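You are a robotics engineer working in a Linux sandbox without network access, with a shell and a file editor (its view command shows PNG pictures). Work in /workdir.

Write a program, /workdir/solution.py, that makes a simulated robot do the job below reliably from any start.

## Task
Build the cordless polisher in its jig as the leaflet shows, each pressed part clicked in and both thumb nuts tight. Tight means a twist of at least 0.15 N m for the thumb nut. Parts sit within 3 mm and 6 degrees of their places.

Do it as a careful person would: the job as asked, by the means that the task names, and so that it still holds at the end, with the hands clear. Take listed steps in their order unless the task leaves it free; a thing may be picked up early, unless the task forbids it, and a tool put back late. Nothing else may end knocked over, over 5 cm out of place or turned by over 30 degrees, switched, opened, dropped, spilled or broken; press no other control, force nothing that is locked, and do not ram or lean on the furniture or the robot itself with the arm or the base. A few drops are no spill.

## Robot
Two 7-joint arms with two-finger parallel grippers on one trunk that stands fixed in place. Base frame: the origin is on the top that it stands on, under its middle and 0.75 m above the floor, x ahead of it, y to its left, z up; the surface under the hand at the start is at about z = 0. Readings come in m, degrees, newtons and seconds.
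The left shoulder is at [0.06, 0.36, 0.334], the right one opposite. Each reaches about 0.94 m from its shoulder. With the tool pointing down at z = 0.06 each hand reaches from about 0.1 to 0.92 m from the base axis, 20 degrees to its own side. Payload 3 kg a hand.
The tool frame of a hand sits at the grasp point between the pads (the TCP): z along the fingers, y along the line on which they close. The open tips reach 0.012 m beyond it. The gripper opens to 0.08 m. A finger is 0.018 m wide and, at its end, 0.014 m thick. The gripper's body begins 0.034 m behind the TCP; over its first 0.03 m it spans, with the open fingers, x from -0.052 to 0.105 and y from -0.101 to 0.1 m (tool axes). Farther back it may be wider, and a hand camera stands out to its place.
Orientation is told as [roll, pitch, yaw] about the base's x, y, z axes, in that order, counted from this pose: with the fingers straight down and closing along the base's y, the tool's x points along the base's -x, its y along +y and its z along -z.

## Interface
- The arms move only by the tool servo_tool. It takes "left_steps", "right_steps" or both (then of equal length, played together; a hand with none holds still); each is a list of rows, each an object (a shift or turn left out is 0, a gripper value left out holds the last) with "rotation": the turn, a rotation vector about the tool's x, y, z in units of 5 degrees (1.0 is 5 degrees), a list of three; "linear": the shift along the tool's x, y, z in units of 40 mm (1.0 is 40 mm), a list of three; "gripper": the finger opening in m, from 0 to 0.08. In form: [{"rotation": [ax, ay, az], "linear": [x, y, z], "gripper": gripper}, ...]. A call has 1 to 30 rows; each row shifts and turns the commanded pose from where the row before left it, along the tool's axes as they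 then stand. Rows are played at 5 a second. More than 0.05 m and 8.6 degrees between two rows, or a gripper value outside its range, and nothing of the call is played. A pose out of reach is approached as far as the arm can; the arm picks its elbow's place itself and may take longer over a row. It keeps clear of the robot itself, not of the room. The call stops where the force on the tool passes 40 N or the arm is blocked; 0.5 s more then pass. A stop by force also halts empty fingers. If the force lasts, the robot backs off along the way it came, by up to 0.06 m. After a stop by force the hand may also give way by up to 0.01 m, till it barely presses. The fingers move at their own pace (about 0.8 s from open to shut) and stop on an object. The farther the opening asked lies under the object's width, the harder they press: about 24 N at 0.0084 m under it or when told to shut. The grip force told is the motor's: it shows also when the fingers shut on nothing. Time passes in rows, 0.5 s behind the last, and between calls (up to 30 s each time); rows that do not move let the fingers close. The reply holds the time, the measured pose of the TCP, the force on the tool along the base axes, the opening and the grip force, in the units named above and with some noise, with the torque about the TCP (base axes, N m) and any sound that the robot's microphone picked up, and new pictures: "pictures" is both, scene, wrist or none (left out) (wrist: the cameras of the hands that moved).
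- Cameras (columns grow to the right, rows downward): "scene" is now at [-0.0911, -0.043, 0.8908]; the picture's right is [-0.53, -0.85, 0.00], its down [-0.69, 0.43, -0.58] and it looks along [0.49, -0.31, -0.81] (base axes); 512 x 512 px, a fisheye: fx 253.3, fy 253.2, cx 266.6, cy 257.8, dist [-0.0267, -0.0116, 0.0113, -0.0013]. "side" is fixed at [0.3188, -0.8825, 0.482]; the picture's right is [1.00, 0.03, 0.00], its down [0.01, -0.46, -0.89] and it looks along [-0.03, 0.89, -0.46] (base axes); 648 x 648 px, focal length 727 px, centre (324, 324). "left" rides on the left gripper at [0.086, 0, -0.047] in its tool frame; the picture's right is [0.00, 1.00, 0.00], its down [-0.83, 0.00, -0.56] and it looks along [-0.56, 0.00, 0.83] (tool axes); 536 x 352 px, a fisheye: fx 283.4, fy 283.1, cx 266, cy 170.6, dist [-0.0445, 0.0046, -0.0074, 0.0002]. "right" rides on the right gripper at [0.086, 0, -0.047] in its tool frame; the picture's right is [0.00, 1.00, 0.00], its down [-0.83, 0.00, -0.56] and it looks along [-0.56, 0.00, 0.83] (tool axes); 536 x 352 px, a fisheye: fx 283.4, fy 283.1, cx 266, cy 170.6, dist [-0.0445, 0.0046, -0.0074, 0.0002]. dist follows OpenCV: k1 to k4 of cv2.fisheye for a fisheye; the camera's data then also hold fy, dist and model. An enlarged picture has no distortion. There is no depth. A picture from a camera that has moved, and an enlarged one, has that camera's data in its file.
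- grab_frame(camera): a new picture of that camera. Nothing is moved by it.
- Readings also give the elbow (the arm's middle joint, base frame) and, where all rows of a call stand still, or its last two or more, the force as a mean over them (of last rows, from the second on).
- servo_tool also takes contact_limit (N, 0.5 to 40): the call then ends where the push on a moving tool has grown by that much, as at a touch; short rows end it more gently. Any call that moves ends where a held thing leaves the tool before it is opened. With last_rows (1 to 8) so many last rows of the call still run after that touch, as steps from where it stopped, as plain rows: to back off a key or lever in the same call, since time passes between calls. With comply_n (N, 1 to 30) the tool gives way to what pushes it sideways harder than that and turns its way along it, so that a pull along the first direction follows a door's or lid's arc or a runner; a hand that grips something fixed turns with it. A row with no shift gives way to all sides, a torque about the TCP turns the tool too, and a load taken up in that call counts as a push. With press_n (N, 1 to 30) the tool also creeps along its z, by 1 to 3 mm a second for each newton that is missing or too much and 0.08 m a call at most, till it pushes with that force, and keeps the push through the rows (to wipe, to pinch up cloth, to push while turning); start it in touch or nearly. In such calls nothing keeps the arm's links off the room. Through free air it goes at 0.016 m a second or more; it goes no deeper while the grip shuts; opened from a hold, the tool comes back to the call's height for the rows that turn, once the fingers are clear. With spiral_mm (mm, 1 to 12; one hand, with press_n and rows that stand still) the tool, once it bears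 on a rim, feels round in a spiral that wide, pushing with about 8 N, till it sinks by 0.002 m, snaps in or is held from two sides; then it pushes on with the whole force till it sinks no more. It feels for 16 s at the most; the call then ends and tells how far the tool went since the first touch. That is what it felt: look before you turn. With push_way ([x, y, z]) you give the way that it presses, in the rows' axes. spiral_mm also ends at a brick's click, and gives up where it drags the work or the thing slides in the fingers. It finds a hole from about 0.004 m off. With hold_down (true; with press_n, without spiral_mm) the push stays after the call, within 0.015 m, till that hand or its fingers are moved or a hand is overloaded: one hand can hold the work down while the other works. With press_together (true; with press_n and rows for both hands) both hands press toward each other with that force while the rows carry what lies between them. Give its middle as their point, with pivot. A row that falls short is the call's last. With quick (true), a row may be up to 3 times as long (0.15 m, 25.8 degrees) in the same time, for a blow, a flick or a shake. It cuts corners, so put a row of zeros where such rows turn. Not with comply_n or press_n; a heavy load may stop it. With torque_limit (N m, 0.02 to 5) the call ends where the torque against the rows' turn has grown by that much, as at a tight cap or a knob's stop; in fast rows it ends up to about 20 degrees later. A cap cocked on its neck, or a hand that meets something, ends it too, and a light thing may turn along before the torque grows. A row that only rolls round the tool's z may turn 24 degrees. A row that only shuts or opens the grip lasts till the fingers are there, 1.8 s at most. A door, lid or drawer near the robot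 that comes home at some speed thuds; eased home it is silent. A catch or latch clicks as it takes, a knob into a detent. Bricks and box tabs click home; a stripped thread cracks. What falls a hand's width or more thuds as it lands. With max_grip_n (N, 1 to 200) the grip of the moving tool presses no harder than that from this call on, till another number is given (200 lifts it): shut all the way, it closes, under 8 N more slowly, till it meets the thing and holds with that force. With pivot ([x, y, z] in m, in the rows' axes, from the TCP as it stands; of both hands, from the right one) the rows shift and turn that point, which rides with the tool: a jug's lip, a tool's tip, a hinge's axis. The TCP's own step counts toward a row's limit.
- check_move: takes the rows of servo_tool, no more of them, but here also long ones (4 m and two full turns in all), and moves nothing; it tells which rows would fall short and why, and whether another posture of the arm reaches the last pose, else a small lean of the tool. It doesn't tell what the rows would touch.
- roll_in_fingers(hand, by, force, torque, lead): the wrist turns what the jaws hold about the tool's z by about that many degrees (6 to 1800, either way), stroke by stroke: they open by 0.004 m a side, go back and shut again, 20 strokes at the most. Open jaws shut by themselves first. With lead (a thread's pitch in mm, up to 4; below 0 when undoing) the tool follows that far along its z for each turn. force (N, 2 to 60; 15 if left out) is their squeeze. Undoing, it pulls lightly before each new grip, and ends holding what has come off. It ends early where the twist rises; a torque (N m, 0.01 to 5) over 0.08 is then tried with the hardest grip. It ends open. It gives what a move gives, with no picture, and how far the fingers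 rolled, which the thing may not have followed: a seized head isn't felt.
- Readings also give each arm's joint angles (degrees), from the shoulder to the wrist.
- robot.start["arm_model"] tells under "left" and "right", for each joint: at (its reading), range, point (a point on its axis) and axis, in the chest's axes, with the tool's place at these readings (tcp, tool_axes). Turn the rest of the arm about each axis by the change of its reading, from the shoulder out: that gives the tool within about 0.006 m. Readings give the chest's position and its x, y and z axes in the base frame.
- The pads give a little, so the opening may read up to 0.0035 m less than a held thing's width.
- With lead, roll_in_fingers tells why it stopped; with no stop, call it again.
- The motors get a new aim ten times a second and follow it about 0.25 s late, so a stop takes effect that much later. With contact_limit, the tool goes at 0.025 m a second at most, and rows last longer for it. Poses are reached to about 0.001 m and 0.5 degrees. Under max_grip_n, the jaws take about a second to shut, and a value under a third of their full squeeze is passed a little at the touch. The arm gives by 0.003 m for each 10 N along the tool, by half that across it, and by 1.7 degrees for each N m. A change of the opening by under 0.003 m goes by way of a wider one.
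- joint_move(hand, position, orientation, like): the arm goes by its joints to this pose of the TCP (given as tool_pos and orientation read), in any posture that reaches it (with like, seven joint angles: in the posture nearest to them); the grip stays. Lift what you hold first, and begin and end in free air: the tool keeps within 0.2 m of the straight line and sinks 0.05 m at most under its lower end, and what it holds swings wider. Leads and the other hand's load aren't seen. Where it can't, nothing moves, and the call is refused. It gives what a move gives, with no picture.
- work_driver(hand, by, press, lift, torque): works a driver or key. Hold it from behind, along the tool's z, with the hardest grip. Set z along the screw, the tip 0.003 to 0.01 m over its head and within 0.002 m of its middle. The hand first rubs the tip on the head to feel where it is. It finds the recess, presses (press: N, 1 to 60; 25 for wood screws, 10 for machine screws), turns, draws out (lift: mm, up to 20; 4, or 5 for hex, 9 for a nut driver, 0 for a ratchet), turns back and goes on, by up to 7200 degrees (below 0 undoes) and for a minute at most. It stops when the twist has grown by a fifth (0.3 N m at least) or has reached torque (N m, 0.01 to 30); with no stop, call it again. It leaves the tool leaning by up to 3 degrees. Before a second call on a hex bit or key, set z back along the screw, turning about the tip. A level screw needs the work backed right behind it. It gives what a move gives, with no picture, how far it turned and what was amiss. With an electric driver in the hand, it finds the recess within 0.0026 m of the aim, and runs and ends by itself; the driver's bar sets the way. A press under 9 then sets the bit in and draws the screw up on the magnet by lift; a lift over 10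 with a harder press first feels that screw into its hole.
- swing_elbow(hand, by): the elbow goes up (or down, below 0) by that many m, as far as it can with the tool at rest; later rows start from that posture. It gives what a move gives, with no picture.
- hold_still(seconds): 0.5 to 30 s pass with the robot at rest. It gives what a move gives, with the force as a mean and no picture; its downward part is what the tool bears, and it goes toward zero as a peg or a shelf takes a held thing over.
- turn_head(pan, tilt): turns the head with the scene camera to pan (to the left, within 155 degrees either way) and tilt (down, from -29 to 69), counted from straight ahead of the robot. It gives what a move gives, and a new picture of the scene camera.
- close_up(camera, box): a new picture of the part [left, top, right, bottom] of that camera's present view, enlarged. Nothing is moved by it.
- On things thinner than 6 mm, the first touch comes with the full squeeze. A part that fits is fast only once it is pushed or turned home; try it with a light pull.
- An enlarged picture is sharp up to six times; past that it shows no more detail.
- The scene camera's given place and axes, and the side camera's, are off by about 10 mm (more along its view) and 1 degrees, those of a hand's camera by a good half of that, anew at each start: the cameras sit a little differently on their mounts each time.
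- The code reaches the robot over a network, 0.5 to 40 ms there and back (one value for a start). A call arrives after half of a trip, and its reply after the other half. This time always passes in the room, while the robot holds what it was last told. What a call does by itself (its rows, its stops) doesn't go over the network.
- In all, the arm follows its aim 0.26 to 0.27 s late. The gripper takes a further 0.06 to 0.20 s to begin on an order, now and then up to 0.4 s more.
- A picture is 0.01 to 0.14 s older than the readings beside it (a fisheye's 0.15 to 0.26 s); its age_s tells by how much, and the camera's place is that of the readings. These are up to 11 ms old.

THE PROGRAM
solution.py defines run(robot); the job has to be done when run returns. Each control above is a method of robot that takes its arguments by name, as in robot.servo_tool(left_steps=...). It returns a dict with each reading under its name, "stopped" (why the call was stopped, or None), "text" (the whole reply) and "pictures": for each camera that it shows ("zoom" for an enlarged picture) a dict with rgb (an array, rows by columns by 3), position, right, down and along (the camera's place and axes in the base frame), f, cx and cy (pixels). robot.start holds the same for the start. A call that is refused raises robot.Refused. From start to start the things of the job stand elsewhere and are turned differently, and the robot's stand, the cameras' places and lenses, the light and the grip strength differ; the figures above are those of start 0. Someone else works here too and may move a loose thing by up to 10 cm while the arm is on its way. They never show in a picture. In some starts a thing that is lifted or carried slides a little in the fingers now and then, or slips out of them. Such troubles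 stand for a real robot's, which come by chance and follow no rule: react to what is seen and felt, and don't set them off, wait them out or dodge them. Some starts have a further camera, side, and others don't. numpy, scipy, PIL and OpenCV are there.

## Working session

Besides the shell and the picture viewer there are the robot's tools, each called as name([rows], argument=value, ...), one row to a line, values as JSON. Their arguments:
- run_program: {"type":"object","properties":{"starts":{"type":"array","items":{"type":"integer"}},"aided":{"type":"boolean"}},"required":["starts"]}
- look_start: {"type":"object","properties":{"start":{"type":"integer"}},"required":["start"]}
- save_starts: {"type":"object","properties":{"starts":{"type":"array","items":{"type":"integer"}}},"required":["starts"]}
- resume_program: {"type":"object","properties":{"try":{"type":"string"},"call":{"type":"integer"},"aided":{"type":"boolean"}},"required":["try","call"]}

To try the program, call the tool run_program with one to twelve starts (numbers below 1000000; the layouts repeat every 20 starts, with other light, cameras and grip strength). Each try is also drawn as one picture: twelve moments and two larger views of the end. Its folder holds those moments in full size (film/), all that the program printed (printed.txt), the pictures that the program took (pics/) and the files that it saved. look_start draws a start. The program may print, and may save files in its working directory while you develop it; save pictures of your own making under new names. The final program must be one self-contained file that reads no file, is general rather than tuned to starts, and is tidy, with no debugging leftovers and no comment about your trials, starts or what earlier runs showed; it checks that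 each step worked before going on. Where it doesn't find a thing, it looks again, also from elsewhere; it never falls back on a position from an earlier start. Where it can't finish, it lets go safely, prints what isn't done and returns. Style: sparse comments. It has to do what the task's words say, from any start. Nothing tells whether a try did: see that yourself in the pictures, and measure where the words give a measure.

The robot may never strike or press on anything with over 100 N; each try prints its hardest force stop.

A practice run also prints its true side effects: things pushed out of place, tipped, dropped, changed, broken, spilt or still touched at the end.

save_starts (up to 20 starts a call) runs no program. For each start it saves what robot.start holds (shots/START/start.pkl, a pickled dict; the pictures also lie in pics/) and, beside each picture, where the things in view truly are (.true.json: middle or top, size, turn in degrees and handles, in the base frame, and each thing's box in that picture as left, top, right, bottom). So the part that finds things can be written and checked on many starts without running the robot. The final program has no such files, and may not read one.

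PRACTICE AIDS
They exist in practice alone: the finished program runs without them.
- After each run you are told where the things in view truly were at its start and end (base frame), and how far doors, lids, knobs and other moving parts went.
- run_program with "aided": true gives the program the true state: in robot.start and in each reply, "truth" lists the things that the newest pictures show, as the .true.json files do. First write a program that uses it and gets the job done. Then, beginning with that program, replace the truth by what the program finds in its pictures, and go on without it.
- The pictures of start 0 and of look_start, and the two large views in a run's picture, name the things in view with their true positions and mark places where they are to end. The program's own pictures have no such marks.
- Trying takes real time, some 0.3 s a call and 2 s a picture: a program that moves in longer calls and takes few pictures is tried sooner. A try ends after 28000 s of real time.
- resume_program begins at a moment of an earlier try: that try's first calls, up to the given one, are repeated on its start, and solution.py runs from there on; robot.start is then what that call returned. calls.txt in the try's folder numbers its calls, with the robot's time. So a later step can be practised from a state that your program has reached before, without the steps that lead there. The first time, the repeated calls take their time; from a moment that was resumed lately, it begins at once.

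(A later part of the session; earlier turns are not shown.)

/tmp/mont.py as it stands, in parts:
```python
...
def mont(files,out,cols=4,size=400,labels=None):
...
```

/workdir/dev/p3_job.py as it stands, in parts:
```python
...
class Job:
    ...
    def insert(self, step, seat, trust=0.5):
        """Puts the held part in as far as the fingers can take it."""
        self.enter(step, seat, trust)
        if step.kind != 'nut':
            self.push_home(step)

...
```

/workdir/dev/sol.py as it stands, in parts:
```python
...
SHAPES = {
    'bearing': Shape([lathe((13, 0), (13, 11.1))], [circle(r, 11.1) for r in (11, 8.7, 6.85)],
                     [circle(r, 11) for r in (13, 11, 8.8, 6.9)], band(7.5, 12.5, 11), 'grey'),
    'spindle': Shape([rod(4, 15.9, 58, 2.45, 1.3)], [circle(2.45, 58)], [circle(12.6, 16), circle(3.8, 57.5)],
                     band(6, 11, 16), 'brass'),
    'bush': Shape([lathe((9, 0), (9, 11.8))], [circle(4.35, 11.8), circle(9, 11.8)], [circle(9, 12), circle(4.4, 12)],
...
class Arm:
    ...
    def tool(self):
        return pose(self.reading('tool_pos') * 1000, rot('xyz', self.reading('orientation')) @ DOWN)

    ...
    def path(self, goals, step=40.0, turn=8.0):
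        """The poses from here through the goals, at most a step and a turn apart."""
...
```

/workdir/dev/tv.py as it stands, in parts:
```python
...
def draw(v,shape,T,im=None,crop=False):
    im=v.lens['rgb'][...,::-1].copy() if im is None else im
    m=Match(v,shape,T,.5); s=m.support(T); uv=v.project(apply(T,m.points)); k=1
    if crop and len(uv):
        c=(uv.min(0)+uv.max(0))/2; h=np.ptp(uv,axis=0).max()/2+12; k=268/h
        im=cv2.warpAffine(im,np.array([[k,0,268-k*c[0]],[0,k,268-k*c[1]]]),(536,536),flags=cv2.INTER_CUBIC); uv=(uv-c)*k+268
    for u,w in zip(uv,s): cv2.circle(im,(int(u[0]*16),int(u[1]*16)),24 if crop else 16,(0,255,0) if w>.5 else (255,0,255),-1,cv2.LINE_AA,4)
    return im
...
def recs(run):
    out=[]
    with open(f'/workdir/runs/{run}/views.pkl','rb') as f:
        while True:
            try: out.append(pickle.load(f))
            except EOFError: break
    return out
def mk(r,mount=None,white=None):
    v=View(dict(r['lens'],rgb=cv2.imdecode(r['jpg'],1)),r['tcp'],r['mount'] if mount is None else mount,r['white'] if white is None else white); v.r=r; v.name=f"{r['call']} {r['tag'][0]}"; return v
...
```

```bash
cd /workdir; awk '/== switch/,/== speed c/' runs/033_start58/log.txt | cut -c1-420; cat /tmp/t_old.txt | awk '{printf "%s | ", $0; if (NR%2==0) print ""}'
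```

```text
 268 == switch call 159
 269    housing 0.79 [271.33 -29.82   6.  ] 90.05
 269    plan 89.1 0 0 38.0 tried 0 room 14.2
 272    inspect [(0.96, '[306.91 270.43   6.  ] 90.27', '')] [0.96 0.31]
 275    settle 1 [0.23 0.15 0.6 ]
 278    grip [-0.51  0.07  0.2 ] gap 23.0 41.9
 278    carry [14, 14, 14, 14, 14, 14, 14, 14, 20, 20, 20, 20, 41, 44, 44, 44, 29, 29, 29, 29, 23, 23, 24, 24, 24] x [306. 231. 271.] 0.26
 282    SHORT [-36.7  327.44  -9.6 ] [ 69.9  42.3   4.8 102.   -5.3  35.6 -12.5] ['t: 281.9']
 282 TROUBLE the arm fell short
 282    plan 90.3 0 0 38.0 tried 0 room 14.2
 282    carry [14, 14, 14, 47, 47, 47, 20] x [235. 271. 307.] 0.96
 286    settle 1 [ 0.27 -0.09 -0.8 ]
 296    hunt 0.88 [306.36 270.82   6.37] 90.18 tilt 0.0 
 296    hunt 0.87 [306.36 270.82   6.37] 90.17 tilt 0.0 
 296    hunt 0.43 [364.59 308.85  -2.29] 0.15 tilt 0.0 
 301    housing 0.78 [271.23 -29.63   6.  ] 90.08
 301    plan 90.2 0 0 38.0 tried 0 room 14.2
 305    inspect [(0.97, '[305.96 271.13   6.  ] 90.16', '')] [0.97 0.34]
 306    settle 0 [-0.12 -0.27 -0.9 ]
 309    grip [ 0.14  0.37 -0.6 ] gap 23.2 41.9
 309    carry [14, 14, 14, 14, 14, 14, 14, 14, 20, 20, 20, 20, 41, 44, 44, 44, 32, 29, 29, 29, 23, 23, 24, 24, 24] x [306. 231. 271.] 0.27
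 313    SHORT [-36.65 327.76  -9.6 ] [ 64.9  43.   10.2 101.3 -11.4  36.6  -8.9] ['t: 312.9']
 313 TROUBLE the arm fell short
 313    plan 90.3 0 0 38.0 tried 0 room 14.2
 313    carry [14, 14, 14, 50, 50, 50, 20] x [235. 271. 307.] 0.97
 319    settle 4 [-0.41  0.28  0.4 ]
 329    hunt 0.89 [306.81 270.88   6.  ] 89.76 tilt 0.0 
 329    hunt 0.89 [306.81 270.88   6.  ] 89.76 tilt 0.0 
 329    hunt 0.39 [364.2  293.5   -3.88] 0.04 tilt 0.0 
 336    housing 0.8 [271.21 -29.88   6.  ] 90.04
 336    plan 89.8 0 0 38.0 tried 0 room 14.2
 339    inspect [(0.96, '[306.74 270.94   6.  ] 90.01', '')] [0.96 0.33]
 341    settle 0 [ 0.4 -0.1  0.2]
 344    grip [ 1.16  0.26 -0.1 ] gap 23.2 42.3
 344    carry [14, 14, 14, 14, 14, 14, 14, 14, 20, 20, 20, 20, 41, 53, 53, 53, 29, 29, 29, 29, 23, 23, 24, 24, 24] x [308. 231. 271.] 0.32
 348    SHORT [-35.15 327.72  -9.8 ] [ 75.1  42.3  -0.7 101.7   0.5  35.7 -15.5] ['t: 348.1']
 348 TROUBLE the arm fell short
 348    plan 90.3 0 0 38.0 tried 0 room 14.2
 348    carry [14, 14, 14, 47, 47, 47, 20] x [236. 271. 307.] 0.97
 352    settle 2 [-0.03  0.19  0.69]
 362    hunt 0.9 [307.11 270.63   6.02] 89.93 tilt 0.0 
 362    hunt 0.9 [307.11 270.63   6.02] 89.93 tilt 0.0 
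 362    hunt 0.37 [364.27 282.91  -3.79] 0.13 tilt 0.0 
 368    housing 0.79 [271.35 -29.66   6.  ] 90.06
 368    plan 89.9 0 0 38.0 tried 0 room 14.2
 371    inspect [(0.96, '[307.03 270.94   6.  ] 90.20', '')] [0.96 0.36]
 373    settle 1 [-0.01  0.32 -0.1 ]
 376    grip [-0.13 -0.44 -0.2 ] gap 23.1 42.0
 376    carry [14, 14, 14, 14, 14, 14, 14, 14, 20, 20, 20, 20, 41, 53, 53, 53, 29, 29, 29, 29, 23, 23, 24, 24, 24] x [307. 231. 271.] 0.32
 385    hold 0.85 [ 0.29  0.25 -0.43] 
 388    settle 3 [-0.13 -0.4   0.1 ]
 390    entry -4.0 4 False [ 0.4 -0.3  0.6]
 391    *** heard: snap call 272
 391    seat 0.1 [-0.4 -1.6  4. ]
 395    placed 0.9 [-0.23  0.35] 0.24 app 1.00 
 395 == speed control call 276
0 battery 6 [(0.93, 1, 6), (0.93, 1, 7)] 3.9s | 1 battery 180 [(0.89, 1, 0), (0.89, 1, 0)] 3.9s | 
2 battery 24 [(0.74, 0, 22), (0.58, 7, 0)] 7.3s | 3 bush 45 [(0.5, 62, 13), (0.5, 5, 12)] 4.4s | 
4 bush 90 [(0.53, 2, 12), (0.52, 1, 0)] 4.7s | 5 bush 180 [(0.91, 0, 0), (0.91, 0, 0)] 1.9s | 
6 bush 90 [(0.6, 1, 19), (0.58, 1, 20)] 4.6s | 7 button 180 [(0.67, 2, 0), (0.66, 2, 0)] 5.2s | 
8 button 90 [(0.65, 1, 26), (0.58, 1, 26)] 4.2s | 9 button 86 [(0.55, 1, 16), (0.51, 1, 22)] 5.2s | 
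10 button 119 [(0.6, 1, 21), (0.59, 2, 12)] 4.4s | 11 lid 5 [(0.96, 0, 5), (0.96, 0, 5)] 5.2s | 
12 lid 27 [(0.68, 1, 27), (0.47, 1, 22)] 7.4s | 13 lid 25 [(0.93, 0, 25), (0.37, 27, 4)] 5.0s | 
14 lid 24 [(0.9, 1, 24), (0.61, 1, 23)] 6.6s | 15 lid 25 [(0.65, 0, 23), (0.64, 1, 23)] 11.9s | 
16 motor 9 [(0.62, 1, 9), (0.51, 3, 18)] 18.1s | 17 motor 122 [(0.51, 2, 20), (0.49, 2, 20)] 58.0s | 
18 motor 10 [(0.64, 3, 18), (0.62, 1, 7)] 126.8s | 19 motor 53 [(0.58, 1, 27), (0.51, 4, 0)] 116.1s | 
20 motor 126 [(0.48, 3, 18), (0.42, 2, 0)] 134.2s | 21 nut 180 [(0.91, 0, 0), (0.9, 0, 0)] 27.1s | 
22 nut 126 [(0.59, 6, 26), (0.58, 6, 26)] 64.7s | 23 nut 90 [(0.6, 2, 9), (0.56, 6, 23)] 39.5s | 
24 nut 90 [(0.54, 9, 8), (0.53, 9, 26)] 28.3s | 25 nut 90 [(0.56, 7, 19), (0.56, 1, 0)] 22.5s | 
26 nut 180 [(0.79, 1, 0), (0.79, 1, 0)] 14.0s | 27 nut 90 [(0.59, 7, 17), (0.56, 1, 0)] 11.1s | 
28 nut 180 [(0.8, 1, 0), (0.8, 1, 0)] 3.5s | 29 nut 90 [(0.0, 43, 0), (0.0, 44, 0)] 8.9s | 
30 pad 42 [(0.36, 11, 25), (0.35, 7, 26)] 15.0s | 31 pad 180 [(0.49, 1, 3), (0.47, 2, 2)] 12.7s | 
32 pad 16 [(0.46, 2, 7), (0.45, 2, 7)] 10.4s | 33 pad 169 [(0.44, 1, 13), (0.4, 1, 0)] 11.2s | 
34 pad 180 [(0.49, 1, 2), (0.49, 1, 2)] 10.0s | 35 pad 16 [(0.85, 0, 16), (0.4, 4, 16)] 5.7s | 
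36 pad 22 [(0.8, 0, 22), (0.48, 2, 11)] 11.4s | 37 pad 17 [(0.73, 1, 17), (0.48, 2, 9)] 17.7s | 
38 pad 26 [(0.48, 2, 22), (0.45, 3, 17)] 12.6s | 39 plate 19 [(0.94, 0, 18), (0.54, 0, 10)] 6.0s | 
40 plate 25 [(0.9, 1, 25), (0.38, 6, 3)] 5.7s | 41 plate 55 [(0.2, 9, 32), (0.19, 9, 24)] 10.9s | 
42 plate 180 [(0.43, 7, 15), (0.33, 7, 0)] 13.2s | 43 plate 155 [(0.62, 8, 24), (0.5, 11, 21)] 9.7s | 
44 plate 41 [(0.4, 6, 20), (0.36, 4, 22)] 9.0s | 45 plate 150 [(0.48, 9, 25), (0.35, 9, 23)] 16.4s | 
46 plate 45 [(0.35, 11, 20), (0.34, 15, 23)] 15.7s | 47 ring 0 [(0.9, 1, 0), (0.9, 1, 0)] 3.7s | 
48 ring 0 [(0.91, 0, 0), (0.91, 0, 0)] 4.5s | 49 ring 180 [(0.88, 0, 0), (0.88, 0, 0)] 3.5s | 
50 ring 180 [(0.84, 1, 0), (0.84, 1, 0)] 4.2s | 51 ring 0 [(0.9, 1, 0), (0.89, 1, 0)] 3.5s | 
52 ring 180 [(0.84, 1, 0), (0.84, 1, 0)] 3.6s | 53 ring 90 [(0.45, 41, 25), (0.44, 37, 0)] 7.8s | 
54 ring 29 [(0.9, 1, 30), (0.69, 1, 24)] 6.6s | 55 speed 72 [(0.43, 13, 22), (0.36, 26, 22)] 12.2s | 
56 speed 90 [(0.5, 16, 9), (0.42, 24, 0)] 11.1s | 57 speed 29 [(0.42, 5, 0), (0.41, 5, 0)] 13.8s | 
58 spindle 103 [(0.43, 18, 21), (0.39, 25, 24)] 6.6s | 59 switch 115 [(0.44, 17, 23), (0.43, 22, 22)] 10.1s | 
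60 switch 90 [(0.44, 49, 0), (0.43, 17, 20)] 10.7s | 61 switch 90 [(0.41, 20, 20), (0.41, 16, 0)] 13.5s | 
62 switch 25 [(0.9, 1, 25), (0.43, 3, 0)] 4.4s | 63 switch 90 [(0.48, 19, 5), (0.45, 20, 5)] 9.3s | 
64 wheel 86 [(0.73, 4, 12), (0.72, 4, 12)] 6.1s | 65 wheel 86 [(0.66, 3, 0), (0.64, 1, 10)] 6.4s | 
66 wheel 86 [(0.67, 3, 7), (0.67, 7, 0)] 6.6s | 
```

```bash
cd /workdir; sed -n 168,176p runs/033_start58/calls.txt | cut -c1-260; awk '/== backing/,/== polish/' runs/033_start56/log.txt | cut -c1-250; python - <<'E'
import sys; sys.path.insert(0,'/workdir/dev')
from tv import *
ims=[]
for run in ('033_start50','033_start56','033_start51','033_start53'):
    r=[r for r in recs(run) if r['tag'][0]=='hold' and r['tag'][1]=='pad'][0]
    v=mk(r); ims.append(draw(v,SHAPES['pad'],v.tool@r['tag'][2]))
mont(ims,'/tmp/m.png',4,420)
E
grep -h -A3 "carry" runs/0{30,33}_start*/log.txt | grep -h "hold" | wc -l; python dev/stats.py 033
```

```text
168 276.6 s servo_tool
169 277.7 s servo_tool
170 279.3 s check_move
171 279.4 s check_move
172 279.4 s check_move
173 280.5 s servo_tool
174 281.9 s servo_tool
175 281.9 s check_move
176 281.9 s check_move
 906 == backing plate call 549
 919    pin 0.79 [1.46 0.07] [272.74  79.62]
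 919    plan -135.0 -8 0 64.0 tried 15 room 24.7
 924    inspect [(0.92, '[ 229.95 -345.12    6.  ] 0.00', '')] [0.92 0.16]
 927    settle 2 [-0.09 -0.08  0.83]
 931    grip [0.75 0.32 0.27] gap 48.4 36.2
 931    carry [14, 14, 14, 14, 14, 17, 17, 17, 17, 50, 50, 50, 50, 50, 50, 50, 50, 50, 50, 50, 50, 50, 50, 62, 74, 74, 75, 75, 75] x [231. 211. 273.] 0.84
 941    hold 0.63 [ 3.36  0.09 -1.66] 
 941    hold alt 0.86 [-0.74  0.12  0.17] 3.0
 943    eased 48.800000000000004 18.8
 944    settle 0 [-0.19  0.14  0.7 ]
 946    entry -0.6 4 True [-0.5  0.5 -1. ]
 947    *** heard: pop call 587
 947    entry -1.3 8 True [ 0.2 -0.1  0.6]
 950    *** heard: snap call 588
 950    STOP servo_tool stopped in row 5 (left hand): the force on the tool passed its limit at 40 N (the readings are from after the stop); the commanded pose is now the measured one
 950    SPIRAL [  0.    1.4 -11.3]
 951    seat -0.5 [-2.1 -0.2  5.9]
 956    placed 0.92 [ 1.79 -0.54] 0.00 app 1.00 
 959    settle 2 [ 0.    0.19 -0.7 ]
 962    tamp wheel 10 0.0 [-0.9 -0.3  1.5]
 965    settle 1 [ 0.03  0.07 -0.3 ]
 968    tamp button 10 -0.1 [ 0.2 -0.3  1.7]
 969 == polishing pad call 602
386
ball bearing  | inspect 0.99/1.00 [nan nan nan]±nan | hold 0.90/0.93 [-0.21  0.2  -0.03   nan   nan   nan]±nan miss 15/21 spiral [-0.73 -0.2 ]
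geared spind  | inspect 0.54/0.81 [nan nan nan]±nan | hold 0.55/0.68 [-0.28  0.15 -0.35   nan   nan   nan]±nan miss 4/15 | placed 0.75/0.84 [-0.02  0.21]±0.4 spiral [-1.2 -3. ]
spindle bush  | pin 0.82/0.84 [-0.11  0.34]±0.4 | inspect 0.94/0.97 [nan nan nan]±nan | hold 0.76/0.85 [-0.89  0.16 -0.19   nan   nan   nan]±nan miss 6/17 | placed 0.81/0.83 [-0.11  0.3 ]±0.8 spiral [-0.1  0.2]
motor         | inspect 0.83/0.90 [nan nan nan]±nan | hold 0.73/0.81 [-0.52  0.15 -0.14   nan   nan   nan]±nan miss 7/19
switch        | inspect 0.94/0.96 [nan nan nan]±nan | hold 0.61/0.84 [ 0.27  0.22 -0.48   nan   nan   nan]±nan miss 5/15 | placed 0.75/0.85 [-0.25  0.29]±0.3 spiral [-0.45 -0.1 ]
speed contro  | inspect 0.92/0.94 [nan nan nan]±nan | hold 0.51/0.83 [ 0.18  0.2  -0.24   nan   nan   nan]±nan miss 7/19 | placed 0.74/0.79 [-0.01  0.29]±0.4 spiral [0.2 0.1]
battery pack  | inspect 0.80/0.94 [nan nan nan]±nan | hold 0.73/0.90 [ 0.26  0.17 -0.49   nan   nan   nan]±nan miss 0/12 | placed 0.76/0.86 [0.03 0.56]±0.3
top shell     | pin 0.00/0.82 [ 0.16 -0.2 ]±0.3 | inspect 0.85/0.90 [nan nan nan]±nan | hold 0.31/0.84 [ 0.5  -0.11 -0.62   nan   nan   nan]±nan miss 0/13 | placed 0.63/0.74 [ 0.19 -0.42]±0.7 spiral [-0.27 -0.37]
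first thumb   | pin 0.97/0.99 [0.1 0.1]±0.3 | inspect 0.92/0.94 [nan nan nan]±nan | hold 0.82/0.88 [-0.39 -0.12  0.01   nan   nan   nan]±nan miss 5/17 | placed 0.91/0.96 [ 0.08 -0.17]±0.5
second thumb  | pin 0.98/0.99 [-0.19 -0.11]±0.6 | inspect 0.92/0.96 [nan nan nan]±nan | hold 0.81/0.87 [ 0.01 -0.1  -0.04   nan   nan   nan]±nan miss 1/13 | placed 0.91/0.94 [-0.24 -0.1 ]±0.8
power button  | pin 0.59/0.68 [ 0.07 -0.27]±0.6 | inspect 0.94/0.99 [nan nan nan]±nan | hold 0.82/0.88 [ 0.55 -0.15 -1.14   nan   nan   nan]±nan miss 2/13 | placed 0.92/0.98 [ 0.14 -0.54]±0.4
speed wheel   | pin 0.59/0.66 [ 0.18 -0.44]±0.5 | inspect 0.93/0.97 [nan nan nan]±nan | hold 0.71/0.79 [ 1.1  -0.19 -1.43   nan   nan   nan]±nan miss 2/14 | placed 0.91/0.99 [ 0.06 -0.28]±0.5
balance ring  | pin 0.76/0.82 [0.48 0.04]±0.7 | inspect 0.91/0.95 [nan nan nan]±nan | hold 0.80/0.94 [-0.24  0.22 -0.2    nan   nan   nan]±nan miss 3/15 | placed 0.95/0.96 [0.46 0.54]±0.7
backing plat  | pin 0.78/0.81 [ 0.38 -0.07]±0.6 | inspect 0.89/0.94 [nan nan nan]±nan | hold 0.63/0.87 [ 0.39 -0.13 -0.5    nan   nan   nan]±nan miss 6/16 | placed 0.62/0.84 [ 0.22 -0.19]±0.9 spiral [-0.83  1.03]
polishing pa  | pin 0.81/0.92 [ 0.1  -0.17]±0.8 | inspect 0.88/0.92 [nan nan nan]±nan | hold 0.27/0.76 [-0.31 -0.11 -0.4    nan   nan   nan]±nan miss 0/10 | placed 0.64/0.78 [-0.17  0.32]±0.9/workdir/dev/stats.py:28: RuntimeWarning: Mean of empty slice
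  else: s+=f' | {k} {v[:,0].min():.2f}/{v[:,0].mean():.2f} {np.nanmean(v[:,1:],0)}±{np.nanstd(v[:,1:],0).max():.1f}'
numpy/lib/_nanfunctions_impl.py:2015: RuntimeWarning: Degrees of freedom <= 0 for slice.
  var = nanvar(a, axis=axis, dtype=dtype, out=out, ddof=ddof,
```

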